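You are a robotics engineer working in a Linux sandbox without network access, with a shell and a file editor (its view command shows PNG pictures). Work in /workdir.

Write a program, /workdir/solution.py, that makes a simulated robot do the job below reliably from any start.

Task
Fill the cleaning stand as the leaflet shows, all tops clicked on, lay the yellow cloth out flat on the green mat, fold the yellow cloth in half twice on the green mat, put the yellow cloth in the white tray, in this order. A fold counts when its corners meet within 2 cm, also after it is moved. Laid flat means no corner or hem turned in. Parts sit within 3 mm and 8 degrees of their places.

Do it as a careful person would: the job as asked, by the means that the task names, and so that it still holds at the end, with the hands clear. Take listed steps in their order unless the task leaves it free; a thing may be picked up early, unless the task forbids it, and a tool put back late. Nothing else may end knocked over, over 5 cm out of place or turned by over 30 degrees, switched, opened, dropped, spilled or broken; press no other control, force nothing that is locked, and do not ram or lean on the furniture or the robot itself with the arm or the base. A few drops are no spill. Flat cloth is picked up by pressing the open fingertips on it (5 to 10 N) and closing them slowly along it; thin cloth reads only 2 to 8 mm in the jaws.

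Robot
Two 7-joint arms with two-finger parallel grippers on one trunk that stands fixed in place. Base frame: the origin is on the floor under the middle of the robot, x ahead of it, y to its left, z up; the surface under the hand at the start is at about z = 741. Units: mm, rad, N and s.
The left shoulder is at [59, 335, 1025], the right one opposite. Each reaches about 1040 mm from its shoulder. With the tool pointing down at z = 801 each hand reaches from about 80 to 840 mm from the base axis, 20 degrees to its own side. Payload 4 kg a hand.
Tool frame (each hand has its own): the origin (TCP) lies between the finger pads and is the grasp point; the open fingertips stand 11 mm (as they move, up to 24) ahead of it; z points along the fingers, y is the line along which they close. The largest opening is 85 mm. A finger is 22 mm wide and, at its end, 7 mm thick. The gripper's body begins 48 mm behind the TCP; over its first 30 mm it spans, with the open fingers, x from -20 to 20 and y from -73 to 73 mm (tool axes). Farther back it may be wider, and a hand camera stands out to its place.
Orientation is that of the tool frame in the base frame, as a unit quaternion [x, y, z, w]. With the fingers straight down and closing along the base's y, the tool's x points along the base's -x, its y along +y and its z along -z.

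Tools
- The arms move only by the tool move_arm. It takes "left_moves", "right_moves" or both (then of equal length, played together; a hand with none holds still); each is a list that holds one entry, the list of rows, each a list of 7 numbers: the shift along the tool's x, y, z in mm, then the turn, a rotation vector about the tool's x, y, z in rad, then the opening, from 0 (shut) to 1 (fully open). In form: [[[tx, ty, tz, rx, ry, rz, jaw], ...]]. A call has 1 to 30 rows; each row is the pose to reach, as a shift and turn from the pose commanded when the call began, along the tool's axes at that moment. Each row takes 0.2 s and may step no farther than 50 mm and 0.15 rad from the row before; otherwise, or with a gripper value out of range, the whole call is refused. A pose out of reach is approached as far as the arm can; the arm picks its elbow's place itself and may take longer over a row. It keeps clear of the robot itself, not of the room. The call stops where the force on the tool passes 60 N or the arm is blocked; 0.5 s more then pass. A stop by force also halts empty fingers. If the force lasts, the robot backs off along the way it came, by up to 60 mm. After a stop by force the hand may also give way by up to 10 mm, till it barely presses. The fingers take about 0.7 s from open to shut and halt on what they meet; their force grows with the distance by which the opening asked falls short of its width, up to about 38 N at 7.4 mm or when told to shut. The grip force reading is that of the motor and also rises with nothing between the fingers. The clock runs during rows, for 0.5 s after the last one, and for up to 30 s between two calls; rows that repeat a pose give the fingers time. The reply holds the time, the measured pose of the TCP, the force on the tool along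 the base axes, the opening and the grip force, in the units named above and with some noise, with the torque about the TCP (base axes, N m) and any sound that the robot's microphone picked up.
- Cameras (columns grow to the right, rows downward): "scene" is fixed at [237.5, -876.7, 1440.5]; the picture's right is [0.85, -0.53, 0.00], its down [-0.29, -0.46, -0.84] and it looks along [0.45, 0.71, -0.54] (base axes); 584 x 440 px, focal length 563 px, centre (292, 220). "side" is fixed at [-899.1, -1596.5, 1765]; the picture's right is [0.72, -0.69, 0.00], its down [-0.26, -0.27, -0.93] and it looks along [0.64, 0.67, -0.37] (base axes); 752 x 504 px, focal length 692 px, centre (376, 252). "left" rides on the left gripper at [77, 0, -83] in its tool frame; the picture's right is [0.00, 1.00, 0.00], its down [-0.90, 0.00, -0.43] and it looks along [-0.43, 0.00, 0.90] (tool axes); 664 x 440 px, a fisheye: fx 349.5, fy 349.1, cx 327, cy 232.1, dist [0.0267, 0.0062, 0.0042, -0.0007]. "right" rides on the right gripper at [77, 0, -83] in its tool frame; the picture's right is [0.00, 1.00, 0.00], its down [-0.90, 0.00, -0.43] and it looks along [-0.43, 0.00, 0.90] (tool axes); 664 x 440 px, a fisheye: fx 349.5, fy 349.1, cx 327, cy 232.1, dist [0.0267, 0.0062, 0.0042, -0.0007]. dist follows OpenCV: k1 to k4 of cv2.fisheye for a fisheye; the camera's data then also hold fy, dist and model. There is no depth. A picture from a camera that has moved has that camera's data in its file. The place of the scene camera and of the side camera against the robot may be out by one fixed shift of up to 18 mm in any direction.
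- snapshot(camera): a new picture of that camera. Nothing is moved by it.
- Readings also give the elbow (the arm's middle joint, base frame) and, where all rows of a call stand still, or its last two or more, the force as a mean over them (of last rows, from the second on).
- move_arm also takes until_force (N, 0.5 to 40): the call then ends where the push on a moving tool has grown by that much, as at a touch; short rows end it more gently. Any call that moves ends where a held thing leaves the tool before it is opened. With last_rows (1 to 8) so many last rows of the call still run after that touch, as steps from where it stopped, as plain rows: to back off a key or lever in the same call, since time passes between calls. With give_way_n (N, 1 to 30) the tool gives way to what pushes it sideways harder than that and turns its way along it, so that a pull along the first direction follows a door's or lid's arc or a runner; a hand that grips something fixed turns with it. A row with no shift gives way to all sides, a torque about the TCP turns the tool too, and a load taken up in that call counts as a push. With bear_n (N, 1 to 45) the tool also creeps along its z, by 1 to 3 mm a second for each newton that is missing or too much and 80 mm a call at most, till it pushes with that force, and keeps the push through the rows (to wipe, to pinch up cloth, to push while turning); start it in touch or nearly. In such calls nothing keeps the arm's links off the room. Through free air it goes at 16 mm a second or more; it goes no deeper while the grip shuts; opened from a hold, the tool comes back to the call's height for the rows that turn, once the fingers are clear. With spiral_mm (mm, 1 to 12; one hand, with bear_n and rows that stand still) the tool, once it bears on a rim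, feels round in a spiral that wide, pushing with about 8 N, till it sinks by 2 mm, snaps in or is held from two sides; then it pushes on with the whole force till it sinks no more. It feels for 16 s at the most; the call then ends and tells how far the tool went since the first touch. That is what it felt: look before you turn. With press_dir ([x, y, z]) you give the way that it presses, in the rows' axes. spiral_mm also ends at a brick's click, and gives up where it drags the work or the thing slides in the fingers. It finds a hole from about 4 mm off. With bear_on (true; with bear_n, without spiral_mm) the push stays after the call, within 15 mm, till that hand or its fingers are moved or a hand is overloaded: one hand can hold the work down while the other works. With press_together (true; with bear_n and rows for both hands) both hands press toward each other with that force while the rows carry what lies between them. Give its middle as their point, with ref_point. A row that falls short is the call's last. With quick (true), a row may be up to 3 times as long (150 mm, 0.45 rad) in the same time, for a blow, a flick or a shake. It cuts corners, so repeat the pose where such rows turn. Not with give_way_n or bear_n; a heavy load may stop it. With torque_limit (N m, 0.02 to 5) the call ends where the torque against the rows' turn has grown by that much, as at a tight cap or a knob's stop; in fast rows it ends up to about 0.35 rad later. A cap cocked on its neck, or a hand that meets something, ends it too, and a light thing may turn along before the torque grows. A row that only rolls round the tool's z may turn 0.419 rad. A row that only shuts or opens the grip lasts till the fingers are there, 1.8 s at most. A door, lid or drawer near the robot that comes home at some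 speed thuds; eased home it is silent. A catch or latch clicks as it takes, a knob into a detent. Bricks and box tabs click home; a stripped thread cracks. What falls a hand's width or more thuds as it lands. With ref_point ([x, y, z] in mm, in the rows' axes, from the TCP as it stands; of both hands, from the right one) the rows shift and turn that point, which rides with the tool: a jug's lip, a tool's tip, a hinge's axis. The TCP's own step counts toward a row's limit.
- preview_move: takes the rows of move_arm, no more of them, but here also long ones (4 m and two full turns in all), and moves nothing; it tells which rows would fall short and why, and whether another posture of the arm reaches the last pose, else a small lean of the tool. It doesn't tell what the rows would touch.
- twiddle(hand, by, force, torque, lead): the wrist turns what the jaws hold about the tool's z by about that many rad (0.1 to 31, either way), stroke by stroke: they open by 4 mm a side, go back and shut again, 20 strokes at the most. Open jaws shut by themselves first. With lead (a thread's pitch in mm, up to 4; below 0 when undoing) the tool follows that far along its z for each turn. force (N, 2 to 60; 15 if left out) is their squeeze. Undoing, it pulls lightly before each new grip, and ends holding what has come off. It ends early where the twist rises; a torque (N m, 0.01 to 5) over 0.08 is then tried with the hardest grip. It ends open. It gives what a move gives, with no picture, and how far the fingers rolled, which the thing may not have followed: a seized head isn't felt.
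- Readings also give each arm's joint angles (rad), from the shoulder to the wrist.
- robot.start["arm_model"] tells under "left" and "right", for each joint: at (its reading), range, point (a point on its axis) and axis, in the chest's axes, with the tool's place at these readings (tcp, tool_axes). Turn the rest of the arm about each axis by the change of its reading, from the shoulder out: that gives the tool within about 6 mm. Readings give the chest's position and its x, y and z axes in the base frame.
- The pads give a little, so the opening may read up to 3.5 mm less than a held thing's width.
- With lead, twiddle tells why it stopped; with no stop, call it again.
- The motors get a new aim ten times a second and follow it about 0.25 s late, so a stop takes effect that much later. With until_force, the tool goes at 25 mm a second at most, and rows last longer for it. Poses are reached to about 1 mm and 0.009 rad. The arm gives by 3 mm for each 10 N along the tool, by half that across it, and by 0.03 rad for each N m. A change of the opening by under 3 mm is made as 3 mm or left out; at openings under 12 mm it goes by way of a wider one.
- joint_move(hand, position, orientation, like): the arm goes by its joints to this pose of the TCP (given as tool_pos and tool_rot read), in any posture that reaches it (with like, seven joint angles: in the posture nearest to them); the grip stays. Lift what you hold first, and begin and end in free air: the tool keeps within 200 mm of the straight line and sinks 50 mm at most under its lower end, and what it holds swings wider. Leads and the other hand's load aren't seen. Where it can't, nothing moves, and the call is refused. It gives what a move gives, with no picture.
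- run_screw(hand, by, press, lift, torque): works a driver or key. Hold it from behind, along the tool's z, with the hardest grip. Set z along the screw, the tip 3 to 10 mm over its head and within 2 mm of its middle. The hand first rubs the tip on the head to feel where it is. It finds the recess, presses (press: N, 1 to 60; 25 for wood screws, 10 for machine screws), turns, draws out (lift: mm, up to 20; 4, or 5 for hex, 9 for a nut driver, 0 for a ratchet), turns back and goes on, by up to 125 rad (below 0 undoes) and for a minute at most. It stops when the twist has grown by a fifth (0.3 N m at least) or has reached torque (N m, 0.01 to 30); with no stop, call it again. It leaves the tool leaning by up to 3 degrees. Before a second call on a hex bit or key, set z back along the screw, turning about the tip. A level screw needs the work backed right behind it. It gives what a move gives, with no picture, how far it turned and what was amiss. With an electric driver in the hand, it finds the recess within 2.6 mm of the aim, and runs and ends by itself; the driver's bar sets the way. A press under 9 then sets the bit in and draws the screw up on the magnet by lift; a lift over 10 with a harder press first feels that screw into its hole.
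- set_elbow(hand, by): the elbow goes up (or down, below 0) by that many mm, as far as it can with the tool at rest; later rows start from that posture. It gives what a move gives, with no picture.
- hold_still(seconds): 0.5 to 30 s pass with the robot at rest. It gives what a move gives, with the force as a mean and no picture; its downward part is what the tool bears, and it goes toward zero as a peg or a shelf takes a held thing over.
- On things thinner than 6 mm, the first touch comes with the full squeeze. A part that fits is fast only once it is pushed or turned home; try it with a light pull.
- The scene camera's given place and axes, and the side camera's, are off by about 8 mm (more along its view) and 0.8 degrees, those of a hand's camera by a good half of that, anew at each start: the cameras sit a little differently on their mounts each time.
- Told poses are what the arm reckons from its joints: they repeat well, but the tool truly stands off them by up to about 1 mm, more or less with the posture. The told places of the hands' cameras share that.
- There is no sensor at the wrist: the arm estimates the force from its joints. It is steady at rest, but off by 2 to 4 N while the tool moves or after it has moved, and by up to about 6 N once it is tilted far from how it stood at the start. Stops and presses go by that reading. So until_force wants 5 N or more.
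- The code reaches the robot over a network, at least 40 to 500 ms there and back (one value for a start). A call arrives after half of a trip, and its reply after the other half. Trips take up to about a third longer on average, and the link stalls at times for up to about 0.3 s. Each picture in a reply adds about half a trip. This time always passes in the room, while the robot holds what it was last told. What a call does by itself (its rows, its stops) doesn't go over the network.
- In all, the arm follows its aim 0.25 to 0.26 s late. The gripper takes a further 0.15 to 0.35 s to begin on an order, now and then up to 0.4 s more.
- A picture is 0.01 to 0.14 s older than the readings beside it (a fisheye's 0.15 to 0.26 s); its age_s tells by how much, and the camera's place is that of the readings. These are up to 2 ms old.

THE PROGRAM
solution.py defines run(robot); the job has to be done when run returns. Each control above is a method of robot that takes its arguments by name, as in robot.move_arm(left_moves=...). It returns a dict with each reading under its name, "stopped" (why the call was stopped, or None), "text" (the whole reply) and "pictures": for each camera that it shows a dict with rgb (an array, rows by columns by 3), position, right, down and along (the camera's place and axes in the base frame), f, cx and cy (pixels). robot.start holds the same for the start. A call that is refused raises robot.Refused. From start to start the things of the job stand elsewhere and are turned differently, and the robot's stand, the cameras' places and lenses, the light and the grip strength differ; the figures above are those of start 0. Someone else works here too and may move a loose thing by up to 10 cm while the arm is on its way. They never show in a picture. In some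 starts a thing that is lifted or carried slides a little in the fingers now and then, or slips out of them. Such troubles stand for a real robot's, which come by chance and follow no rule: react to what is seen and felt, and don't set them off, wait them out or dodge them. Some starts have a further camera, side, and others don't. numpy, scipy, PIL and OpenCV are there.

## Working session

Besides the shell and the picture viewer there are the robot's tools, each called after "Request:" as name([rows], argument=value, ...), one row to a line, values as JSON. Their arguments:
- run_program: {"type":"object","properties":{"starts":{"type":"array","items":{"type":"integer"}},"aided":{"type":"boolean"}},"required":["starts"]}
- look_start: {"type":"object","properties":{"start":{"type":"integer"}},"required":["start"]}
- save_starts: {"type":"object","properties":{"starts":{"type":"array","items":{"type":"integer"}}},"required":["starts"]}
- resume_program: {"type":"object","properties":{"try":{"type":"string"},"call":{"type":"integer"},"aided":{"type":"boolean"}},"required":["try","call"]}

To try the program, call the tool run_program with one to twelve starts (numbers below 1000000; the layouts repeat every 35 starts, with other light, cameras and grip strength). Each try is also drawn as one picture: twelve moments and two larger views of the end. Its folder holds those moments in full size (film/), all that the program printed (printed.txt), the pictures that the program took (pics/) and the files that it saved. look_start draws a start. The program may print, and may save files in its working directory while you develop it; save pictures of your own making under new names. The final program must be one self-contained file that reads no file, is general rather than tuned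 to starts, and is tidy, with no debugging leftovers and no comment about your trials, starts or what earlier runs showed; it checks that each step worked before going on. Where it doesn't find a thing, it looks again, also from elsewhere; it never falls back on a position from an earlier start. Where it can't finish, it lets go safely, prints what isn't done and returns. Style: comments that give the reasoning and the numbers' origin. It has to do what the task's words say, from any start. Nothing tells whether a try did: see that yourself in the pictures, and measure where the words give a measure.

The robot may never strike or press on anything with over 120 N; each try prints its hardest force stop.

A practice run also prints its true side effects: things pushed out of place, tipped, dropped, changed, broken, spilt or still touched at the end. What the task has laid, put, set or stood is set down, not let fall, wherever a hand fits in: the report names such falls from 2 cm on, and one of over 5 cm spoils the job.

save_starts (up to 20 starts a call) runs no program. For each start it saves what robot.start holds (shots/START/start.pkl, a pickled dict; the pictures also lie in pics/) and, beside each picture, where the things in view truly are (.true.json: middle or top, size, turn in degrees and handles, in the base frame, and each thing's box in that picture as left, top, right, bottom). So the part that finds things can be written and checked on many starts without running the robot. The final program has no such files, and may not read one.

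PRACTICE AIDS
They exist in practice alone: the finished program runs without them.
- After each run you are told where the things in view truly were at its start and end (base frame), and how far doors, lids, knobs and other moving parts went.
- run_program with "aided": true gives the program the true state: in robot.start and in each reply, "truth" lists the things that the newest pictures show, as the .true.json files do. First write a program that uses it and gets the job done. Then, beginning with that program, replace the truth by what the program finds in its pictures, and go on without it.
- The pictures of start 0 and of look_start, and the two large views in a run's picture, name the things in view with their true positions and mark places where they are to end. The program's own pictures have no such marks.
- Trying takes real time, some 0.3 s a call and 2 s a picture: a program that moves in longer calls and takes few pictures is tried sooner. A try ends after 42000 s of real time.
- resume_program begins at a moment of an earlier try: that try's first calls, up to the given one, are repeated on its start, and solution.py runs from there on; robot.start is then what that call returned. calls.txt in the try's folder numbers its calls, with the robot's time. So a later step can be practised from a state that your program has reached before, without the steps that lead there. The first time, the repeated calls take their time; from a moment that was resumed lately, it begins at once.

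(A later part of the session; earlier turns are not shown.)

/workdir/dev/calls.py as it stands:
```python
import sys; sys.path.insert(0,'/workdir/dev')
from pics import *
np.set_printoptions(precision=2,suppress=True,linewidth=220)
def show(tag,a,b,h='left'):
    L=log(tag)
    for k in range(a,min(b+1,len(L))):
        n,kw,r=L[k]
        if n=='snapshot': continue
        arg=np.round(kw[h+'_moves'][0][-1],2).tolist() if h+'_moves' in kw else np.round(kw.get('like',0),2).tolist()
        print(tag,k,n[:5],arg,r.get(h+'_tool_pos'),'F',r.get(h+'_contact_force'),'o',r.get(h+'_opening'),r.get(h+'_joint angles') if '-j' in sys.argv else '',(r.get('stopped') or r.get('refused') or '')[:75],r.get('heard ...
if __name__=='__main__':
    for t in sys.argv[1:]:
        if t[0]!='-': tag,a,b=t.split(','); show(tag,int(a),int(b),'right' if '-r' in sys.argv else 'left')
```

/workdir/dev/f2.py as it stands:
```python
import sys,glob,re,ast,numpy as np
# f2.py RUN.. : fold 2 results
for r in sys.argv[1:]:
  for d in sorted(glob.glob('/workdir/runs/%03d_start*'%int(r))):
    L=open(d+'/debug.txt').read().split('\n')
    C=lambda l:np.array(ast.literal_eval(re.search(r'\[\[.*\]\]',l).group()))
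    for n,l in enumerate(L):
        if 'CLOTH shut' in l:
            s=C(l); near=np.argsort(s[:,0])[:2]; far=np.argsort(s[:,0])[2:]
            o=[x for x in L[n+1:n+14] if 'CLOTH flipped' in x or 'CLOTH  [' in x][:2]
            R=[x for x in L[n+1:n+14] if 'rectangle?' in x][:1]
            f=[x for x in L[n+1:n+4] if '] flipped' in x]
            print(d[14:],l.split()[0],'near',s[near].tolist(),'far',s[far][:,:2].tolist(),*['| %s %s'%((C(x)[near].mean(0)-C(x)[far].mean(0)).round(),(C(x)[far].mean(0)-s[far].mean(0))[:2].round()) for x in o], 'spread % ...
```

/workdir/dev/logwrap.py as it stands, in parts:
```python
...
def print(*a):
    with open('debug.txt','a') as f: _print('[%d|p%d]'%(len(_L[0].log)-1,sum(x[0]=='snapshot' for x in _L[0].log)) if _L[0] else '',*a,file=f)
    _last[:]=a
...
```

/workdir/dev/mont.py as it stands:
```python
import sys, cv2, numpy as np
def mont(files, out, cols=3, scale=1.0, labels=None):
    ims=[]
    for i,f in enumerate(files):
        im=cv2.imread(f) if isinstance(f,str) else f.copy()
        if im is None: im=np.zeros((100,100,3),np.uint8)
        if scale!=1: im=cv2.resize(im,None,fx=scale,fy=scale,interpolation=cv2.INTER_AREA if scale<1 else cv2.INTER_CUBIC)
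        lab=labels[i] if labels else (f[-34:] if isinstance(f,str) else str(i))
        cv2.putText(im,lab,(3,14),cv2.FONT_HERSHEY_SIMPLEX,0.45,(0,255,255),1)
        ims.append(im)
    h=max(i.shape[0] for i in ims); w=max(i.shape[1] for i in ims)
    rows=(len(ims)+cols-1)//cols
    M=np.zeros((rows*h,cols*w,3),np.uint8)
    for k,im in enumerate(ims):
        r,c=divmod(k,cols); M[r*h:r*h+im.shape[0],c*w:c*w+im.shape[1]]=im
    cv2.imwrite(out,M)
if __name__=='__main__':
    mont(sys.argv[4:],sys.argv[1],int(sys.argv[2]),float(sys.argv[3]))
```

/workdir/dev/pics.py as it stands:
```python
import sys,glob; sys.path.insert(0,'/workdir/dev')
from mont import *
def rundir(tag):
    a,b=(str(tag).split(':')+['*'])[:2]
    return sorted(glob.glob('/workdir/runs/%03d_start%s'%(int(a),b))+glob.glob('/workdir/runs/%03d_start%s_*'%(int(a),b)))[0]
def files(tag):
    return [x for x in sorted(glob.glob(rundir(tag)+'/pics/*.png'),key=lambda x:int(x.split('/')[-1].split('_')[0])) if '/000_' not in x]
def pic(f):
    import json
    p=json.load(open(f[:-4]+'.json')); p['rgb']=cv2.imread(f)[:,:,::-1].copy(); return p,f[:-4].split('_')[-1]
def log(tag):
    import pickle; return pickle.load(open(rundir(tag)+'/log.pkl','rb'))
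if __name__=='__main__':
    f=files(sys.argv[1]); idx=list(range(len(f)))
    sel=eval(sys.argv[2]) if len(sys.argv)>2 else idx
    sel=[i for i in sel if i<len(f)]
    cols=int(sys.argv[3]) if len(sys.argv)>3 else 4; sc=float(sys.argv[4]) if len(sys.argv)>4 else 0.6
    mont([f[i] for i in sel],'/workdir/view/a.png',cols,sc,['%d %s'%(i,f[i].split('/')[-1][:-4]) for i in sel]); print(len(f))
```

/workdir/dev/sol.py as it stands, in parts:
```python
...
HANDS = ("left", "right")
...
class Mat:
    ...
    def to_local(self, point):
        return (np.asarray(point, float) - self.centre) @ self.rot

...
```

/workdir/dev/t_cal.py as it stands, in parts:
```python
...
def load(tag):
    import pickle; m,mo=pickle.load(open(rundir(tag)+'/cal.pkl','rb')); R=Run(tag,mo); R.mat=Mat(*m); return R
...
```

```bash
cd /workdir && python3 dev/cs.py 54 | cut -c1-900; python3 dev/f2.py 54 | cut -c1-300
```

```text
1: stand(0 troubles) | .26#75 r2.3 l2.0 c311 .50#87 P2.3 .64#90 | .79#91 f1.2 P3.3/2.3 .79#97 | .99#98 FLAT P2.3/2.3 | .48#104 oh29/32 R(-3,1,0.97,0) F2.3/2.3 | .28#115 R(15,8,0.97,238) P2.0 l2.0 c286 .55#126 P2.3 .65#129 | .99#130 f-0.0 P2.3/2.6 .77#136 | 1.00#137 f-0.0 P2.3/2.3 .82#143 | 1.00#144 f-0.0 P2.3/2.6 .82#150 NOT:he yellow cloth. Reason: dev time limit.
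6: stand(0 troubles) | .30#71 r0.8 l0.0 l0.0 l0.0 !(the fingers miss the hanging corner) | .31#100 r3.0 l1.9 c161 r1.9 c300 l1.9 c315 .42#124 P2.3 .72#127 | .98#128 f1.5 P7.6/6.5 .76#134 | 1.00#135 1.00#136 1.00#137 f-0.0 P3.0/8.0 .80#143 | 1.00#144 1.00#145 1.00#146 f-0.0 P3.0/8.0 .78#152 | 1.00#153 1.00#154 1.00#155 1.00#156 f-0.0 P3.0/8.4 .77#162 | .99#163 1.00#164 1.00#165 1.00#166 P1.9 !(dev time limit) NOT:he yellow cloth. Reason: dev time limit.
7: stand(0 troubles) | .28#70 r2.4 l2.0 c306 .51#82 P2.7 .54#85 | .85#86 f1.4 P8.8/2.7 .83#92 | 1.01#93 FLAT P2.7/2.4 | .48#99 oh32/28 R(-4,2,0.97,0) F2.4/2.4 | .24#110 R(-10,12,0.94,531) r0.0 P2.4 l2.4 c249 r2.0 c299 l2.0 c333 .43#140 !(no second corner lies open) r2.0 c331 l2.0 c325 .48#154 P2.0 .73#157 | .94#158 f1.5 P2.4/2.4 .81#164 | 1.01#165 f1.6 P2.4/2.7 .74#171 | 1.01#172 f1.6 P2.7/2.4 .79#178 NOT:he yellow cloth. Reason: dev time limit.
8: stand(3 troubles) | .31#105 r0.0 P1.7 l1.9 c350 .53#118 P7.9 .66#121 | .92#122 .92#123 f1.2 P1.9/2.4 .79#129 | 1.01#130 FLAT P2.4/2.4 | .47#136 oh29/34 R(-6,3,0.96,0) F2.4/1.7 | .26#147 R(0.01,25,0.88,124) P4.3 l1.9 c312 .54#156 P1.9 !(commanded pose is now the measured one) !(a hand stays 211 mm short of its aim) | .27#158 r7.9 l1.9 c262 r1.9 c317 l1.9 c313 .43#181 P2.4 .71#184 NOT:he yellow cloth. Reason: dev time limit.
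14: stand(0 troubles) | .31#72 r0.5 P1.9 l1.9 c320 .47#82 !(no second corner lies open) r2.4 c317 l1.9 c325 .46#99 P2.4 .75#102 | .94#103 f3.1 P2.9/2.4 | .81#109 f-0.3 P2.4/2.4 .76#115 | 1.01#116 1.00#117 FLAT P2.4/2.4 | .47#123 oh31/33 R(-12,3,0.97,0) F2.9/2.4 | .25#134 R(-3,11,0.94,872) r0.0 P3.6 l1.7 c285 r1.9 c263 l1.9 c327 .70#162 P1.9 .69#165 | .99#166 f1.5 P2.4/2.4 .85#172 | 1.01#173 1.01#174 f1.6 P7.7/2.4 .84#180 NOT:he yellow cloth. Reason: dev time limit.
16: stand(0 troubles) | .27#72 r8.4 l1.9 c293 .48#83 !(no second corner lies open) r1.9 c300 l1.9 c310 .48#100 P1.9 .78#103 | .97#104 f1.5 P3.1/10.3 .81#110 | 1.01#111 FLAT P3.6/2.4 | .49#117 oh30/34 R(5,2,0.95,0) F2.4/2.4 | .26#128 R(4,9,0.96,379) P4.3 l1.9 c278 r1.9 c332 l1.9 c316 .42#157 P2.4 .69#160 | .92#161 f1.4 P2.4/2.4 .82#167 NOT:he yellow cloth. Reason: dev time limit.
20: stand(0 troubles) | .32#71 r0.0 P2.1 l2.1 c326 .53#83 P2.1 .51#86 | .77#87 f1.4 P2.3/2.3 .77#93 | 1.00#94 FLAT P2.3/2.3 | .47#100 oh32/31 R(-15,3,0.97,0) F2.9/1.6 | .27#111 R(10,12,0.94,27) E3.9 | .26#116 R(2,11,0.96,69) in-20 Done.
21: stand(1 troubles) | .23#82 r2.4 l2.4 c166 r3.2 c239 l2.4 c241 r2.8 c202 l2.0 c265 r2.0 c323 l2.0 c318 .41#140 P3.2 .71#143 | .91#144 f-0.1 P2.8/7.6 .79#150 | 1.00#151 FLAT P2.4/2.4 | .46#157 oh33/33 R(-11,2,0.96,0) F2.4/1.6 | .27#168 R(2,17,0.94,0) P2.8 l2.8 c247 r2.8 c226 l2.0 c234 r2.0 c332 l2.4 c314 .39#213 P4.0 .31#216 !(the cloth lies doubled) !(dev time limit) NOT:he yellow cloth. Reason: dev time limit.
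22: stand(0 troubles) | .33#72 r0.0 P2.4 l3.6 c311 .43#82 !(no second corner lies open) r2.0 c318 l2.0 c331 .52#98 P2.0 .77#101 | .95#102 f1.5 P3.6/7.6 .81#108 | 1.01#109 FLAT P2.4/3.6 | .48#115 oh29/34 R(-9,3,0.97,0) F2.4/2.4 | .26#126 R(2,19,0.91,1368) r0.0 P2.4 l2.0 c243 r1.6 c277 l2.0 c320 .61#148 P2.4 .75#151 | .97#152 f1.5 P7.6/2.4 .81#158 | 1.01#159 FLAT P2.4/2.4 | .49#165 oh27/28 R(-2,3,0.97,0) F2.4/2.4 !( farther than a row can; nothing moved) NOT:he yellow cloth. Reason: dev time limit.
23: stand(0 troubles) | .30#71 r0.0 P2.0 l2.0 c317 .49#81 P2.4 .73#84 | .96#85 f1.2 P7.1/2.4 .82#91 | 1.01#92 1.01#93 1.01#94 FLAT P2.4/2.4 | .48#100 oh29/32 R(-1,3,0.96,0) F2.4/2.0 | .29#111 R(18,7,0.96,141) P3.7 l3.7 c171 r0.0 r1.7 c272 l1.7 c321 .41#148 P2.4 .75#151 | .97#152 f1.5 P3.1/2.4 .82#158 | 1.01#159 1.01#160 1.01#161 1.01#162 FLAT P2.4/4.4 !(commanded pose is now the measured one) | .85#167 f3.1 P2.4/2.4 | .91#173 .91#174 f-0.0 P5.1/2.4 .82#180 | 1.00#181 1.00#182 1.00#183 FLAT P2.4/2.4 | .48#189 oh31/30 R(-1,3,0.95,0) F2.4/2.0 NOT:he yellow cloth. Reason: dev time limit.
25: stand(1 troubles) | .27#81 r2.3 l2.3 c292 .47#93 P1.7 .74#96 | 1.01#97 FLAT P2.3/2.3 | .48#103 oh28/31 R(-7,3,0.97,0) F2.9/2.3 !( farther than a row can; nothing moved) | .28#109 oh37/14 R(-127,11,0.93,1238) r0.0 P1.7 !(commanded pose is now the measured one) | .19#112 r3.5 l2.3 c193 r2.0 c312 l2.0 c325 .58#136 !(no second corner lies open) r2.0 c326 l2.0 c320 .42#151 !(no second corner lies open) r2.0 c323 l2.0 c319 .42#165 !(no second corner lies open) r2.0 c323 l2.0 c331 .41#180 !(no second corner lies open) !(the cloth stays tangled) | .43#181 r0.0 P2.9 l2.9 c214 !(dev time limit) NOT:he yellow cloth. Reason: dev time limit.
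29: stand(0 troubles) | .30#73 r0.0 P2.0 l1.6 c301 .48#83 !(no second corner lies open) r2.0 c318 l2.0 c324 .52#99 P2.0 .76#102 | .95#103 f1.4 P2.9/2.3 .83#109 | 1.01#110 f1.6 P7.2/2.3 .84#116 | 1.00#117 FLAT P2.3/2.3 | .48#123 oh29/32 R(-5,2,0.97,0) F2.3/2.3 | .25#134 R(-0.9,11,0.94,844) r1.6 l2.0 c377 .49#145 P2.3 .74#148 | .94#149 f1.5 P7.9/2.3 .79#155 | 1.00#156 FLAT P2.3/2.3 | .48#162 oh30/34 R(-6,3,0.97,0) F3.2/2.0 | .26#173 R(4,10,0.96,324) P4.3 !(dev time limit) NOT:he yellow cloth. Reason: dev time limit.
054_start1 [493|p108] near [[-274, 39, 3], [-270, 34, -1]] far [[0, 43], [1, 44]] | [-38.  -6.  27.] [0. 0.] | [-36.   4.   3.] [0. 0.] spread 38  [14.74  8.03] 0 [(' -1.4', ' -0.1'), ('  4.3', '  1.9')]
054_start14 [554|p127] near [[-262, 28, -3], [-260, 31, -1]] far [[-4, 36], [-3, 36]] | [-52. -12.  24.] [0. 0.] | [-36.  -6.  18.] [0. 0.] spread 45  [-2.92 10.85] 0 [(' -3.6', '  0. '), ('  3.7', '  2.7')]
054_start16 [540|p121] near [[-278, 24, -7], [-264, 30, -3]] far [[1, 43], [3, 44]] | [-36. -17.  20.] [0. 0.] | [-28.  -8.   8.] [0. 0.] spread 40  [4.27 9.1 ] 0.9 [(' -10.9', '   1.8'), ('  6.8', ' -0.9')]
054_start20 [468|p104] near [[-276, 41, 2], [-257, 28, -5]] far [[9, 48], [10, 47]] | [-34. -11.  22.] [0. 0.] | [-24.   7.   6.] [0. 0.] spread 30  [ 9.5 12.5] 0.9 [(' -1.6', '  0.4'), (' 2.1', ' 0.9')]
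054_start21 [655|p161] near [[-273, 37, 0], [-272, 39, 2]] far [[6, 45], [7, 46]] | [-28.  -9.  24.] [-2.  0.] | [-14.  12.   7.] [-2.  0.] spread 22  [ 1.95 17.21] 0 [(' -3.7', '  3.3'), ('  0.6', ' -2. ')]
054_start22 [523|p119] near [[-279, 39, 4], [-258, 27, -3]] far [[-2, 47], [0, 47]] | [-42.  -8.  28.] [0. 0.] | [-34.  10.   6.] [1. 0.] spread 39  [ 1.99 19.23] 0 [(' -4.7', ' -1.5'), ('  3.6', ' -4.4')]
054_start22 [739|p169] near [[-275, 32, -3], [-272, 30, -5]] far [[-6, 46], [-5, 46]]  [] []
054_start23 [477|p104] near [[-273, 34, 1], [-272, 30, -2]] far [[-2, 46], [-1, 46]] | [-40.  -8.  23.] [0. 0.] | [-37.  -0.   4.] [0. 0.] spread 38  [18.07  7.45] 0 [(' -2.6', ' -2.3'), (' 2.4', ' 2. ')]
054_start23 [839|p193] near [[-276, 43, 3], [-258, 26, -5]] far [[2, 49], [3, 49]] | [-40. -10.  24.] [0. 0.] spread 52 [] [(' -2.9', ' -1. '), ('  2. ', '  1.2')]
054_start25 [465|p107] near [[-276, 40, 7], [-270, 28, 0]] far [[-2, 27], [-2, 29]] | [ -8. -14.   5.] [2. 0.] spread 94  [-126.68   10.7 []
054_start29 [587|p127] near [[-276, 36, 2], [-274, 34, 0]] far [[-1, 48], [5, 46]] | [-28.  -7.  29.] [0. 0.] | [-18.   0.  14.] [0. 0.] spread 26  [-0.95 10.54] 0 [(' -5.5', '  0.4'), ('  1. ', '  0.6')]
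054_start29 [762|p166] near [[-274, 37, 3], [-252, 22, -5]] far [[6, 47], [9, 45]] | [-43. -10.  25.] [0. 0.] | [-30.  -4.  16.] [0. 0.] spread 42  [3.74 9.51] 0.9 [(' -5.2', ' -1.6'), ('  2.7', ' -0.6')]
054_start7 [467|p103] near [[-275, 35, 2], [-273, 38, 4]] far [[-7, 47], [-5, 47]] | [-40.  -6.  27.] [0. 0.] | [-37.   3.   3.] [0. 0.] spread 42  [-9.52 12.39] 0 [(' -4.5', '  1.7'), ('  2.5', ' -0.9')]
054_start8 [626|p140] near [[-282, 33, 2], [-252, 24, -4]] far [[5, 49], [5, 47]] | [-36. -12.  24.] [ 0. -0.] | [-86.   1.  16.] [ 0. -0.] spread 91  [ 0.01 24.51] 0 [(' -1. ', '  1.1'), ('  1.1', '  3.9')]
```

```bash
cd /workdir && cat dev/f2.py; cat dev/top.py; cat dev/mp.py; cat dev/tr.py; cat dev/logwrap.py | head -80; cat dev/e11.py; cat dev/res.sh
```

```text
import sys,glob,re,ast,numpy as np
# f2.py RUN.. : fold 2 results
for r in sys.argv[1:]:
  for d in sorted(glob.glob('/workdir/runs/%03d_start*'%int(r))):
    L=open(d+'/debug.txt').read().split('\n')
    C=lambda l:np.array(ast.literal_eval(re.search(r'\[\[.*\]\]',l).group()))
    for n,l in enumerate(L):
        if 'CLOTH shut' in l:
            s=C(l); near=np.argsort(s[:,0])[:2]; far=np.argsort(s[:,0])[2:]
            o=[x for x in L[n+1:n+14] if 'CLOTH flipped' in x or 'CLOTH  [' in x][:2]
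            R=[x for x in L[n+1:n+14] if 'rectangle?' in x][:1]
            f=[x for x in L[n+1:n+4] if '] flipped' in x]
            print(d[14:],l.split()[0],'near',s[near].tolist(),'far',s[far][:,:2].tolist(),*['| %s %s'%((C(x)[near].mean(0)-C(x)[far].mean(0)).round(),(C(x)[far].mean(0)-s[far].mean(0))[:2].round()) for x in o], 'spread %.0f'%max(np.linalg.norm(a-b) for a in C(o[-1]) for b in C(o[-1])) if o else '',R and R[0].split('?')[1][:16],f and re.findall(r'\[[ \d.-]+,([ \d.-]+),([ \d.-]+)\]',f[0]))
from t_cal import *
import re,ast
# top.py COLS SIZE RUN:START,i,j  -> rectified top views centred on the cloth, true corners (red), next touch points (blue)
cols,S=int(sys.argv[1]),int(sys.argv[2]); T=[]
for a in sys.argv[3:]:
    tag,*ix=a.split(','); R=load(tag); L=open(rundir(tag)+'/debug.txt').read().split('\n'); off=0 if 'mat [' not in ''.join(L[:3]).replace('true mat','') else 1
    for i in ix:
        V=R.view(int(i))
        try: P=Patch(V,R.mat); c=P.box()[0]; ar=P.area/297**2
        except Trouble: c=np.zeros(3); ar=0
        u,v=np.meshgrid(np.linspace(210,-210,S),np.linspace(210,-210,S))
        g=c+np.dstack([v,u,0*u+1.5])
        im=np.ascontiguousarray(sample(V.rgb,V.project(R.mat.to_base(g)))[...,::-1]).astype(np.float32)
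        im=np.clip(im+2.5*(im-cv2.GaussianBlur(im,(0,0),4))*(np.abs(im-cv2.GaussianBlur(im,(0,0),4)).max(axis=2,keepdims=True)<25),0,255).astype(np.uint8)
        px=lambda p:(int((210-(p[1]-c[1]))*S/420),int((210-(p[0]-c[0]))*S/420))
        k=[n for n,l in enumerate(L) if '|p%d] CLOTH  ['%(int(i)+off) in l]; txt=''
        if k:
            for n,p in enumerate(ast.literal_eval(re.search(r'\[\[.*\]\]',L[k[0]]).group())): cv2.circle(im,px(p),3,(0,0,255),-1); cv2.putText(im,str(n),px(p),0,0.4,(0,0,200),1)
            for l in L[k[0]+1:]:
                if ' patch ' in l: txt+=' ->'+l.split()[3]; break
                if m:=re.search(r'(?:felt \w+|shut right) \[(.*?)\]',l): cv2.circle(im,px([float(x) for x in m[1].split()]),3,(255,0,0),-1)
                if 'pinched' in l: txt+=' '+'/'.join(re.findall(r"(?:right|left)'?,? ([\d.]+)",l))
        cv2.putText(im,'%s %s %.2f'%(tag,i,ar),(3,14),0,0.45,(0,0,255),1); cv2.putText(im,txt,(3,S-6),0,0.45,(0,0,255),1); T.append(im)
while len(T)%cols: T.append(0*T[0])
cv2.imwrite('/workdir/view/a.png',np.vstack([np.hstack(T[k:k+cols]) for k in range(0,len(T),cols)]))
import sys; sys.path.insert(0,'/workdir/dev')
from pics import *
# mp.py cols scale RUN:START,i,j,k ...
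import os; os.system("rm -f /workdir/view/a.png")
F=[];N=[]
for a in sys.argv[3:]:
    t,*ix=a.split(','); f=files(t)
    for i in map(int,ix):
        if i<len(f): F.append(f[i]); N.append('%s %d'%(t,i%len(f)))
mont(F,'/workdir/view/a.png',int(sys.argv[1]),float(sys.argv[2]),N)
from t_cal import *
from pics import log
# tr.py RUN:START,a,b : true cloth corners (mat axes) in calls a..b
for x in sys.argv[1:]:
    tag,a,b=x.split(','); R=load(tag)
    for n,(k,kw,r) in enumerate(log(tag)):
        if int(a)<=n<=int(b) and r.get('truth'):
            t=r['truth']; t=t['things'] if isinstance(t,dict) else t
            for c in t:
                if c['name']=='yellow cloth': print(tag,n,k[:5],np.round(R.mat.to_local(np.array(c['own_corners']))).astype(int).tolist(),np.round(R.mat.to_local(np.array(c['centre']))),c.get('lies_open'))

# ---- dev logging wrapper
import pickle as _pk, time as _tm, traceback as _tb
class _Log:
    def __init__(s,robot):
        s._r=robot; s.start=robot.start; s.Refused=robot.Refused; s.log=[('start',{},s._strip(robot.start))]; s.truth={}; s._tr(robot.start)
    def _tr(s,r):
        t=r.get('truth')
        if t:
            for x in (t['things'] if isinstance(t,dict) else t): s.truth[x['name']]=x
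    def _strip(s,r):
        r=dict(r); r['pictures']={c:{k:v for k,v in p.items() if k!='rgb'} for c,p in (r.get('pictures') or {}).items()}; return r
    def __getattr__(s,n):
        f=getattr(s._r,n)
        def call(**kw):
            t=_tm.time()
            try: r=f(**kw)
            except s.Refused as e:
                s.log.append((n,kw,{'refused':str(e)})); raise
            q=s._strip(r); q['real']=_tm.time()-t; s.log.append((n,kw,q)); s._tr(r); return r
        return call
_print=print
_L=[None]
def print(*a):
    with open('debug.txt','a') as f: _print('[%d|p%d]'%(len(_L[0].log)-1,sum(x[0]=='snapshot' for x in _L[0].log)) if _L[0] else '',*a,file=f)
    _last[:]=a
_last=[]
np.set_printoptions(precision=2,suppress=True,linewidth=200)
def run(robot):
    L=_Log(robot); _L[0]=L; t=_tm.time()
    try: main(L)
    except Exception: print(_tb.format_exc()); _print(_tb.format_exc()[-120:]); _last[:]=[]
    finally:
        _pk.dump(L.log,open('log.pkl','wb')); _print('real %.0f s;'%(_tm.time()-t),' '.join(map(str,_last))[:200])
_N=dict(zip([SPRAY,BULB,GLUE,TUBE,BRUSH,SPRAY_CAP,NOZZLE,DROPPER_CAP,SWAB_CAP],['screen spray bottle','dust blower bulb','glue remover bottle','swab tube','lens brush','spray cap','blower nozzle','dropper cap','swab cap']))
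def TRUE(shape):
    t=_L[0].truth.get(_N[shape]); return t and (t['centre'],t['tilt'])
def ERR(p):
    t=_L[0].truth.get(_N[p.shape] if isinstance(p,Part) else 'cleaning stand')
    if not t: return ''
    if isinstance(p,Part): return 'ERR %s tilt %.0f/%d'%(np.round(p.middle-t['centre'],1),np.degrees(np.arccos(np.clip(p.axis[2],-1,1))),t['tilt'])
    return 'ERR %s yaw %.1f'%(np.round(p.top-UP*15-t['centre'],1),np.degrees(wrap(p.yaw-np.radians(t['yaw']))))
def SAVE(mat,mo):
    _pk.dump((np.r_[mat.centre,mat.yaw,2*mat.half],mo),open('cal.pkl','wb')); print('true mat',_L[0].truth.get('green mat'))
def BAD(p):
    t=_L[0].truth.get(_N[p.shape])
    if not t: return False
    ax=UP if t['tilt']<45 else heading(np.radians(t['yaw'])) if t['tilt']<135 else -UP
    return norm(p.middle-t['centre'])>4.5 or p.axis@ax<0.9
def CLOTH_(mat,label='',snap=True):
    if snap: _L[0].snapshot(camera='scene')
    t=_L[0].truth.get('yellow cloth')
    if not t: return None
    c=mat.to_local(np.array(t['own_corners'])); print('CLOTH',label,np.round(c).astype(int).tolist(),t.get('lies_open'),'t',[x[2]['time_s'] for x in _L[0].log if 'time_s' in x[2]][-1]); return c
TIME_LIMIT=1e9
def main(robot):
    rig,mat=setup(robot); B=Bench(mat); B.stand=Stand(mat.to_base([70,330,28]),mat.yaw-np.pi/2); F=Folder(rig,B); F.place=np.array([-20,-10,0.]); F.folds=FOLDS
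    if RELAY: F.find_tray(); F.spread(F.look())
    for k in range(STEPS):
        print('=====',k,F.folds,rig.state['time_s'])
        if F.step(False): print('DONE',k); return
#!/bin/bash
# res.sh RUN:START exp.py : build with that run's calibration embedded
cd /workdir; python3 - "$1" > dev/_res.py <<'P'
import sys,pickle; sys.path.insert(0,'dev')
from pics import *
t=sys.argv[1]; s=log(t)[0][2]; m,mo=pickle.load(open(rundir(t)+'/cal.pkl','rb'))
print('''
def setup(robot):
    robot.start=dict(robot.start); robot.start['arm_model']=%r; robot.log[0][2]['arm_model']=robot.start['arm_model']
    rig=Rig(robot); mat=Mat(*%r); rig.mounts={h:np.array(v) for h,v in %r.items()}
    rig.wall_y = min(mat.to_base([x, WALL, 0])[1] for x in (-450, -150)); SAVE(mat,rig.mounts)
    for h in HANDS: rig.jaws[h]=0 if rig.opening(h)<12 else rig.opening(h)
    return rig,mat
'''%(s['arm_model'],m.tolist(),{h:v.tolist() for h,v in mo.items()}))
P
dev/build.sh dev/_res.py "${@:2}"
```

```bash
cd /workdir && python3 dev/f2.py 45 46 47 48 49 50 51 52 53| cut -c1-300; ls runs | tail -60 | tr '\n' ' '; diff <(sed -n '/def fold_once/,/def put_away/p' dev/src_r52/80_folder.py) <(sed -n '/def fold_once/,/def put_away/p' dev/src/80_folder.py)
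```

```text
045_start0 [48|p18] near [[-276, 55, 4], [-274, 55, 3]] far [[16, 66], [22, 64]] | [15. -6.  2.] [1. 0.] spread 20 [] []
047_start0 [91|p21] near [[-276, 35, 4], [-273, 34, 2]] far [[16, 44], [23, 42]] | [-2. -2. 28.] [0. 0.] | [-1. 10.  2.] [0. 0.] spread 13  [ 1.26 11.93] 0 [(' -3.9', '  3.6'), (' 4.1', ' 0.2')]
048_start1 [206|p52] near [[-270, 34, 0], [-268, 33, -1]] far [[17, 40], [22, 42]] | [ -6. -12.  25.] [0. 0.] | [  68. -132.    0.] [0. 0.] spread 152  [51.59 55.8 ] 0 [(' -1.3', ' -0.6'), ('  3. ', '  0. ')]
048_start17 [257|p52] near [[-270, 35, 2], [-269, 32, 0]] far [[18, 36], [23, 41]] | [-10.  -8.  26.] [-0.  0.] | [ 0. -4.  3.] [-0.  0.] spread 9  [0.94 6.77] 0.9 [(' -2.9', '  2.4'), ('  2.7', ' -0.7')]
048_start21 [349|p90] near [[-274, 35, 2], [-270, 29, -2]] far [[15, 40], [18, 37]] | [-8. -8. 14.] [0. 0.] | [-6. -2.  3.] [2. 2.] spread 11  [3.89 4.52] 0.9 [(' -2.4', '  0.5'), ('  1.7', ' -2. ')]
048_start24 [200|p49] near [[-274, 33, 1], [-272, 29, -2]] far [[-6, 45], [-3, 45]] | [ 18. -18.  26.] [0. 0.] | [22. -8. -0.] [0. 0.] spread 26  [5.5 6.5] 0.971 [('  0.3', '  0.9'), ('  0.1', '  1.7')]
048_start25 [200|p49] near [[-270, 37, 3], [-270, 37, 2]] far [[14, 36], [24, 42]] | [ -4. -10.  24.] [1. 1.] | [2. 3. 3.] [2. 2.] spread 8  [-7.5  7.5] 0.9 [(' -4.7', '  0.4'), ('  0.5', ' -1.2')]
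048_start29 [259|p56] near [[-278, 19, 0], [-275, 13, -4]] far [[-1, 45], [0, 47]] | [  6. -21.  20.] [0. 0.] | [ 42. -44.  -2.] [ 0. -0.] spread 64  [16.12 28.47] 0 [(' -5.8', '  0.8'), ('  4.2', ' -1.3')]
048_start3 [565|p140] near [[-266, 37, 3], [-266, 35, 1]] far [[17, 36], [20, 39]] | [-9. -9. 25.] [0. 0.] | [11. -1.  6.] [2. 0.] spread 20  [2.16 5.65] 0.9 [(' -2. ', ' -1.3'), ('  3.7', ' -0.8')]
052_start12 [791|p188] near [[-268, 29, -3], [-267, 36, 1]] far [[12, 42], [17, 43]] | [ 10. -14.  26.] [0. 0.] | [25. -9. 10.] [0. 0.] spread 34  [12.12  3.37] 0 [(' -3.7', '  2. '), (' -0.3', '  0.5')]
052_start18 [458|p103] near [[-268, 42, 4], [-261, 37, 1]] far [[20, 40], [22, 43]] | [-4. -4. 29.] [0. 0.] | [7. 6. 4.] [0. 0.] spread 12  [-3.84  8.39] 0 [(' -5. ', '  2.3'), (' -1.5', '  1.7')]
052_start2 [472|p110] near [[-269, 34, 4], [-256, 30, -18]] far [[8, 33], [23, 21]] | [-56. -38.  24.] [0. 0.] | [-51. -37.   9.] [0. 0.] spread 154  [5.4  4.42] 0.9 [(' -4.7', '  4.9'), ('  4. ', '  1.7')]
052_start28 [487|p112] near [[-271, 39, 5], [-266, 36, 3]] far [[20, 38], [20, 42]] | [-10.  -4.  28.] [0. 0.] | [-0.  2.  3.] [0. 0.] spread 8  [1.21 3.53] 0.9 [(' -5.1', '  1.6'), ('  1.3', '  0.2')]
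052_start34 [546|p128] near [[-275, 31, 1], [-271, 36, 5]] far [[5, 45], [7, 45]] | [  6. -12.  28.] [0. 0.] | [14. -2.  0.] [0. 0.] spread 18  [2.7  6.06] 0.9 [(' -8.1', '  0.5'), (' 10.9', ' -1.2')]
053_start17 [207|p43] near [[-274, 30, 1], [-269, 28, 0]] far [[14, 42], [19, 40]] | [-19. -10.  24.] [ 1. -0.] | [-10.   0.   4.] [1. 0.] spread 17  [3.92 4.54] 0.9 [(' -3.6', '  1.5'), ('  3.4', ' -0.8')]
053_start25 [819|p216] near [[-277, 34, 7], [-270, 28, 3]] far [[11, 40], [20, 34]] | [-8. -6. 26.] [0. 0.] | [-2.  0.  5.] [ 6. -4.] spread 10  [2.43 5.79] 0.9 [(' -5.1', ' -0.6'), ('  2.3', ' -1.6')]
037_start0 038_start0 039_start0 040_start0 041_start0 042_start0 043_start0 044_start0 045_start0 046_start0 047_start0 048_start1 048_start12 048_start17 048_start18 048_start2 048_start21 048_start24 048_start25 048_start29 048_start3 048_start34 048_start8 049_start24 050_start24 051_start24 052_start12 052_start18 052_start19 052_start2 052_start21 052_start27 052_start28 052_start29 052_start34 052_start8 053_start1 053_start10 053_start12 053_start13 053_start17 053_start19 053_start2 053_start21 053_start25 053_start27 053_start29 053_start8 054_start1 054_start14 054_start16 054_start20 054_start21 054_start22 054_start23 054_start25 054_start29 054_start6 054_start7 054_start8 6c6
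<         self.pinch_abreast(patch, (near_left + far_left) / 2, (near_right + far_right) / 2, 0, [-np.pi / 2] * 2)
---
>         hands.pinch(patch, self.poses_abreast((near_left + far_left) / 2, (near_right + far_right) / 2, 0, [-np.pi / 2] * 2))
10c10,11
<         hands.carry_abreast([(end, np.pi / 2)], hands.grips()[1], stride=25)
---
>         # The lower half lags as it is drawn along; the last stretch, straight across, brings it back in line.
>         hands.carry_abreast([(end + 35 * LEFT, np.pi / 2), (end, np.pi / 2)], hands.grips()[1], stride=25)
22c23
<         def pose(hand, inside, z, opening, angle=0.0, forward=0.0):
---
>         def pose(hand, inside, z, opening, angle=0.0, forward=0.0, dip=0.47):
29c30
<             dip = 0.47 + 0.25 * (angle / np.pi - np.sin(angle))  # as little as keeps the hand off the bench
---
>             dip += 0.25 * (angle / np.pi - np.sin(angle))  # as little as keeps the hand off the bench
37c38,39
<             return rig.send(rows)
---
>             if (stopped := rig.send(rows)) and self.hands.holding:
>                 raise Trouble(stopped)
41,42c43,46
<             rig.swing_to(hand, *pose(hand, -70, 80, 60, forward=45))
<         rig.travel({hand: [pose(hand, -70, 25, 60)] for hand in HANDS}, stride=25, within=1.5)
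---
>             rig.swing_to(hand, *pose(hand, -70, 80, 60, forward=55))
>         # The wrists go down first: level with the shoulders, they would be too near to them.
>         rig.travel({hand: [pose(hand, -60, 50, 60, forward=run, dip=0.1) for run in (40, 0)] for hand in HANDS},
>                    stride=25, within=1.5)
50,53c54,63
<         for part in (arc[:14], arc[14:18], arc[18:21], arc[21:]):
<             if stopped := move(part):
<                 raise Trouble(stopped)
<             [rig.look(h) for h in HANDS] #DEV
---
>         move(arc[:21])
>         # The strip may have shifted; from here each camera sees its own far corner. Seen so aslant,
>         # the left one seems 4 mm too far in, and towing will draw the upper half in by some 3 more.
>         shifts = {hand: min((corner.tip - corners[hand] for corner in Patch(rig.look(hand), mat).corners), key=norm)
>                   for hand in HANDS}
>         for hand, shift in shifts.items():
>             if max(norm(shift), norm(shifts["left"])) < 35:
>                 corners[hand] = corners[hand] + (shift @ way) * way + (shifts["left"] @ across(way) + 7) * across(way)
>         print('shifts', shifts) #DEV
>         move(arc[21:])
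60a71
>         self.open_corner = corners["left"]
```

```bash
cd /workdir && grep -A16 'overhangs' runs/054_start1/debug.txt | head -40 | cut -c1-260; cd dev && python3 mp.py 4 0.6 054:1,103,104,105,106,107,108,109,110,111,112,113,114
```

```text
[483|p105] overhangs [np.float64(29.0), np.float64(32.45278366464015)]
[483|p105] rectangle? [-3.07  1.05] 0.9745579436452282 0
[492|p107] faces [(2.3, array([-0.7, -2.8, -0.6])), (2.3, array([-1.8,  4.2,  1.9]))]
[493|p108] CLOTH shut [[1, 44, 3], [-274, 39, 3], [-270, 34, -1], [0, 43, 1]] 0.48 t 1175.5
[496|p110] shifts {'left': array([-20.07,  -2.56,   0.  ]), 'right': array([-22.46,   3.55,   0.  ])}
[497|p110] flipped [(2.3, array([ 0.5, -1.4, -0.1])), (2.3, array([-1.3,  4.3,  1.9]))]
[498|p111] CLOTH flipped [[1, 44, 3], [-38, 40, 31], [-36, 34, 27], [0, 43, 1]] 0.28 t 1184.8
[501|p113] CLOTH opened [[1, 44, 3], [-41, 37, 35], [-40, 30, 35], [0, 43, 1]] 0.28 t 1187.6
[503|p113] ===== 2 1194.6
[511|p115] tray (np.float32(0.90780956), array([ 275., -315.,    0.]), np.float64(0.4346018366025528)) [ 945.32 -233.91  737.16] 31.310956269099194
[516|p116] patch True 0.28 box [163. 157.] [155. 158. 143. 162.] [0.8 0.4 0.4 1. ]
[516|p116] CLOTH  [[1, 44, 3], [-33, 50, 3], [-37, 45, 7], [0, 43, 1]] 0.29 t 1233.9
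[516|p116] beyond [ 0.73 -7.94  0.  ]
[516|p116] rectangle? [14.74  8.03] 0.9731399176664403 238
[516|p116] edges []
[522|p116] felt right [-117.59   10.5     2.47] pitch 0.00
[523|p116] pinched ('right', 2.0, np.float64(4.1))
```

View /workdir/view/a.png

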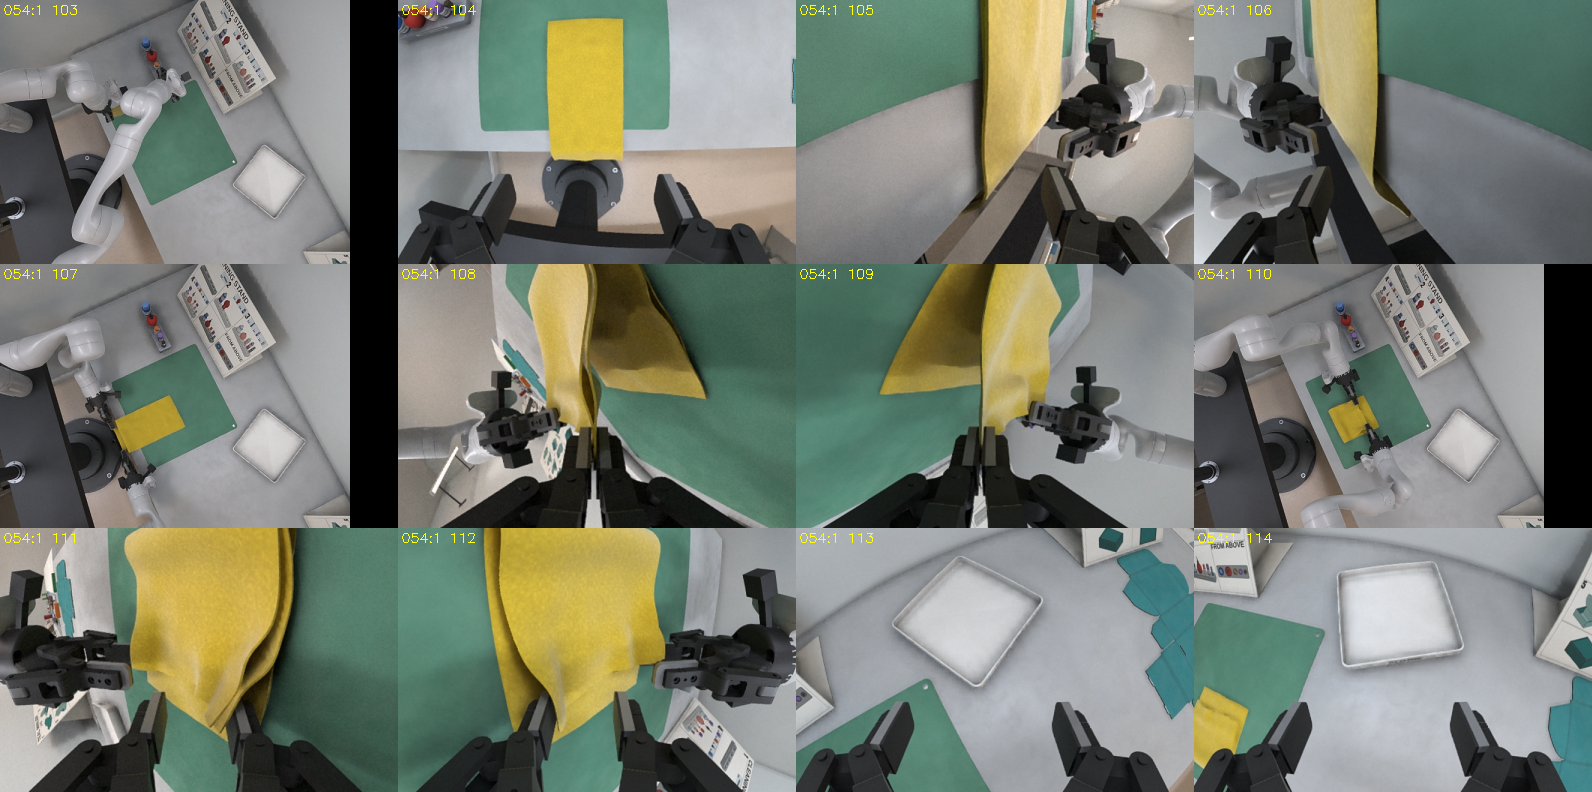

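```bash
cd /workdir/dev && python3 tr.py 054:1,465,516; python3 calls.py 054:1,483,503 | cut -c1-260
```

```text
054:1 465 move_ [[114, -144, 1], [110, 144, 4], [-184, 146, 2], [-182, -147, 2]] [-37.  -0.   1.] 1.0
054:1 466 move_ [[114, -144, 1], [110, 144, 4], [-184, 146, 2], [-182, -147, 2]] [-37.  -0.   1.] 1.0
054:1 467 move_ [[114, -144, 1], [110, 144, 4], [-184, 146, 2], [-182, -147, 2]] [-37.  -0.   1.] 1.0
054:1 468 move_ [[96, -149, 1], [95, 147, 4], [-163, 149, 2], [-165, -146, 2]] [-35.   0.   2.] 0.91
054:1 469 snaps [[96, -149, 1], [95, 147, 4], [-163, 149, 2], [-165, -146, 2]] [-35.   0.   2.] 0.91
054:1 470 snaps [[96, -149, 1], [95, 147, 4], [-163, 149, 2], [-165, -146, 2]] [-35.   0.   2.] 0.91
054:1 471 move_ [[55, -147, 1], [52, 146, 3], [-120, 146, 3], [-119, -145, 2]] [-33.  -1.  33.] 0.6
054:1 472 move_ [[115, 194, 62], [-179, 184, 46], [-181, 177, 47], [110, 192, 59]] [-37. 182. 119.] 0.11
054:1 473 snaps [[115, 187, 61], [-180, 192, 47], [-181, 184, 47], [112, 185, 58]] [-37. 182. 119.] 0.11
054:1 474 move_ [[107, 127, 3], [-188, 126, 6], [-189, 123, 1], [105, 127, 1]] [-40.  59.   3.] 0.5
054:1 475 move_ [[107, 127, 3], [-188, 126, 6], [-189, 123, 1], [105, 127, 1]] [-40.  59.   3.] 0.5
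054:1 476 move_ [[21, 43, 3], [-270, 38, -13], [-270, 34, -17], [20, 43, 1]] [-126.  -27.    2.] 0.47
054:1 477 move_ [[21, 43, 3], [-268, 39, -16], [-264, 34, -22], [20, 43, 1]] [-125.  -28.    1.] 0.48
054:1 478 move_ [[21, 43, 3], [-268, 39, -16], [-264, 34, -22], [20, 43, 1]] [-125.  -28.    1.] 0.48
054:1 479 joint [[21, 43, 3], [-268, 39, -16], [-264, 34, -22], [20, 43, 1]] [-125.  -28.    1.] 0.48
054:1 480 move_ [[21, 43, 3], [-268, 39, -16], [-264, 34, -22], [20, 43, 1]] [-125.  -28.    1.] 0.48
054:1 481 joint [[21, 43, 3], [-268, 39, -16], [-264, 34, -22], [20, 43, 1]] [-125.  -28.    1.] 0.48
054:1 482 move_ [[21, 43, 3], [-268, 39, -16], [-264, 34, -22], [20, 43, 1]] [-125.  -28.    1.] 0.48
054:1 483 snaps [[21, 43, 3], [-268, 39, -16], [-264, 34, -22], [20, 43, 1]] [-125.  -28.    1.] 0.48
054:1 484 joint [[21, 43, 3], [-268, 39, -16], [-264, 34, -22], [20, 43, 1]] [-125.  -28.    1.] 0.48
054:1 485 move_ [[21, 43, 3], [-268, 39, -16], [-264, 34, -22], [20, 43, 1]] [-125.  -28.    1.] 0.48
054:1 486 joint [[21, 43, 3], [-268, 39, -16], [-264, 34, -22], [20, 43, 1]] [-125.  -28.    1.] 0.48
054:1 487 move_ [[21, 43, 3], [-268, 39, -16], [-264, 34, -22], [20, 43, 1]] [-125.  -28.    1.] 0.48
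054:1 488 move_ [[21, 43, 3], [-268, 39, -16], [-264, 34, -22], [20, 43, 1]] [-125.  -28.    1.] 0.48
054:1 489 move_ [[21, 43, 3], [-268, 39, -16], [-264, 34, -22], [20, 43, 1]] [-125.  -28.    1.] 0.48
054:1 490 snaps [[21, 43, 3], [-268, 39, -16], [-264, 34, -22], [20, 43, 1]] [-125.  -28.    1.] 0.48
054:1 491 snaps [[21, 43, 3], [-268, 39, -16], [-264, 34, -22], [20, 43, 1]] [-125.  -28.    1.] 0.48
054:1 492 move_ [[1, 44, 3], [-274, 39, 3], [-270, 34, -1], [0, 43, 1]] [-143.  -26.    1.] 0.48
054:1 493 snaps [[1, 44, 3], [-274, 39, 3], [-270, 34, -1], [0, 43, 1]] [-143.  -26.    1.] 0.48
054:1 494 move_ [[1, 44, 3], [-20, 35, 87], [-20, 29, 84], [0, 43, 1]] [-71. -26.  23.] 0.25
054:1 495 snaps [[1, 44, 3], [-20, 35, 87], [-20, 29, 84], [0, 43, 1]] [-71. -26.  23.] 0.25
054:1 496 snaps [[1, 44, 3], [-20, 35, 87], [-20, 29, 84], [0, 43, 1]] [-71. -26.  23.] 0.25
054:1 497 move_ [[1, 44, 3], [-38, 40, 31], [-36, 34, 27], [0, 43, 1]] [-84. -24.   7.] 0.28
054:1 498 snaps [[1, 44, 3], [-38, 40, 31], [-36, 34, 27], [0, 43, 1]] [-84. -24.   7.] 0.28
054:1 499 move_ [[1, 44, 3], [-41, 37, 35], [-40, 30, 35], [0, 43, 1]] [-83. -24.   6.] 0.28
054:1 500 snaps [[1, 44, 3], [-41, 37, 35], [-40, 30, 35], [0, 43, 1]] [-83. -24.   6.] 0.28
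054:1 501 snaps [[1, 44, 3], [-41, 37, 35], [-40, 30, 35], [0, 43, 1]] [-83. -24.   6.] 0.28
054:1 502 move_ [[1, 44, 3], [-33, 50, 3], [-37, 45, 7], [0, 43, 1]] [-83. -23.   5.] 0.29
054:1 503 move_ [[1, 44, 3], [-33, 50, 3], [-37, 45, 7], [0, 43, 1]] [-83. -23.   5.] 0.29
054:1 504 joint [[1, 44, 3], [-33, 50, 3], [-37, 45, 7], [0, 43, 1]] [-83. -23.   5.] 0.29
054:1 505 move_ [[1, 44, 3], [-33, 50, 3], [-37, 45, 7], [0, 43, 1]] [-83. -23.   5.] 0.29
054:1 506 joint [[1, 44, 3], [-33, 50, 3], [-37, 45, 7], [0, 43, 1]] [-83. -23.   5.] 0.29
054:1 507 move_ [[1, 44, 3], [-33, 50, 3], [-37, 45, 7], [0, 43, 1]] [-83. -23.   5.] 0.29
054:1 508 snaps [[1, 44, 3], [-33, 50, 3], [-37, 45, 7], [0, 43, 1]] [-83. -23.   5.] 0.29
054:1 509 joint [[1, 44, 3], [-33, 50, 3], [-37, 45, 7], [0, 43, 1]] [-83. -23.   5.] 0.29
054:1 510 move_ [[1, 44, 3], [-33, 50, 3], [-37, 45, 7], [0, 43, 1]] [-83. -23.   5.] 0.29
054:1 511 snaps [[1, 44, 3], [-33, 50, 3], [-37, 45, 7], [0, 43, 1]] [-83. -23.   5.] 0.29
054:1 512 joint [[1, 44, 3], [-33, 50, 3], [-37, 45, 7], [0, 43, 1]] [-83. -23.   5.] 0.29
054:1 513 move_ [[1, 44, 3], [-33, 50, 3], [-37, 45, 7], [0, 43, 1]] [-83. -23.   5.] 0.29
054:1 514 joint [[1, 44, 3], [-33, 50, 3], [-37, 45, 7], [0, 43, 1]] [-83. -23.   5.] 0.29
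054:1 515 move_ [[1, 44, 3], [-33, 50, 3], [-37, 45, 7], [0, 43, 1]] [-83. -23.   5.] 0.29
054:1 516 snaps [[1, 44, 3], [-33, 50, 3], [-37, 45, 7], [0, 43, 1]] [-83. -23.   5.] 0.29
054:1 484 joint [-0.2, 0.89, 0.04, 1.93, -1.11, 1.26, 1.26] [299.9, 300.0, 1030.0] F [-0.6, 1.9, -2.1] o 85.1   
054:1 485 move_ 0 [299.9, 300.0, 1030.0] F [-0.5, 1.8, -2.3] o 85.1   
054:1 486 joint [0.12, 0.9, 0.52, 2.25, -1.47, 1.51, 1.56] [413.4, 139.6, 852.1] F [-0.4, 2.0, 0.4] o 85.1   
054:1 487 move_ [0.0, 0.0, 0.0, 0.0, 0.0, 0.0, 0.71] [413.2, 139.6, 852.1] F [-0.3, 2.0, 0.2] o 60.4   
054:1 488 move_ [-55.07, -30.91, 12.74, -0.37, -0.0, 0.0, 0.71] [357.8, 136.1, 819.6] F [-0.9, 3.1, -0.2] o 60.4   
054:1 489 move_ [0.77, -77.17, 103.07, 0.37, 0.0, -0.0, 0.71] [369.5, 41.7, 732.2] F [0.6, 1.1, -1.0] o 60.4   
054:1 492 move_ [-0.53, -1.46, -20.03, 0.0, 0.0, 0.0, 0.0] [365.8, 58.3, 740.3] F [-0.7, -2.8, -0.6] o 2.3   
054:1 494 move_ [242.78, 73.23, -33.17, 0.02, 0.08, -2.54, 0.0] [608.4, 82.0, 821.9] F [0.6, -0.7, -0.3] o 2.3   
054:1 497 move_ [41.35, 28.48, 24.74, -0.18, 0.06, -0.61, 0.0] [590.7, 83.4, 768.7] F [0.5, -1.4, -0.1] o 2.3   
054:1 499 move_ [0.08, -18.83, 1.82, 0.0, -0.0, -0.0, 0.42] [591.2, 71.2, 780.2] F [-0.6, 2.3, 0.3] o 36.0   
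054:1 502 move_ [-0.74, 45.35, -53.85, 0.0, -0.0, -0.0, 0.42] [584.0, 141.4, 782.5] F [0.2, 1.0, 1.0] o 36.0   
054:1 503 move_ [-0.1, -90.16, -124.15, 0.0, 0.0, 0.0, 0.42] [580.8, 175.3, 931.7] F [0.4, 1.5, -1.1] o 36.0   
```

```bash
cd /workdir/dev && cat > t_droop.py <<'E'
from t_cal import *
from pics import log
import glob,re
for r in sys.argv[1:]:
  for d in sorted(glob.glob('/workdir/runs/%03d_start*'%int(r))):
    L=open(d+'/debug.txt').read().split('\n'); tag='%d:%s'%(int(r),d.split('start')[1])
    ns=[int(re.match(r'\[(\d+)',l)[1]) for l in L if '] faces' in l]
    if not ns: continue
    R=load(tag); G=log(tag)
    def C(n):
        while not G[n][2].get('truth') or not [c for c in G[n][2]['truth'] if c['name']=='yellow cloth']: n-=1
        return R.mat.to_local(np.array([c for c in G[n][2]['truth'] if c['name']=='yellow cloth'][0]['own_corners']))
    for n in ns:
        a,b=C(n-1),C(n); near=np.argsort(a[:,0])[:2]; far=np.argsort(a[:,0])[2:]
        print(tag,n,'before',a[near].round().astype(int).tolist(),'far',a[far][:,0].round(),'pull',(b[far]-a[far])[:,0].round(),'after',b[near].round().astype(int).tolist(),[G[n][2][h+'_opening'] for h in HANDS], 't %.1f'%(G[n][2]['time_s']-G[n-1][2]['time_s']))
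E
python3 t_droop.py 45 47 48 52 53 54; python3 mp.py 2 1.2 054:1,105,106,111,112
```

```text
Traceback (most recent call last):
  File "/workdir/dev/t_droop.py", line 15, in <module>
    print(tag,n,'before',a[near].round().astype(int).tolist(),'far',a[far][:,0].round(),'pull',(b[far]-a[far])[:,0].round(),'after',b[near].round().astype(int).tolist(),[G[n][2][h+'_opening'] for h in HANDS], 't %.1f'%(G[n][2]['time_s']-G[n-1][2]['time_s']))
                                                                                                                                                                                                                                             ~~~~~~~~~^^^^^^^^^^
KeyError: 'time_s'
```

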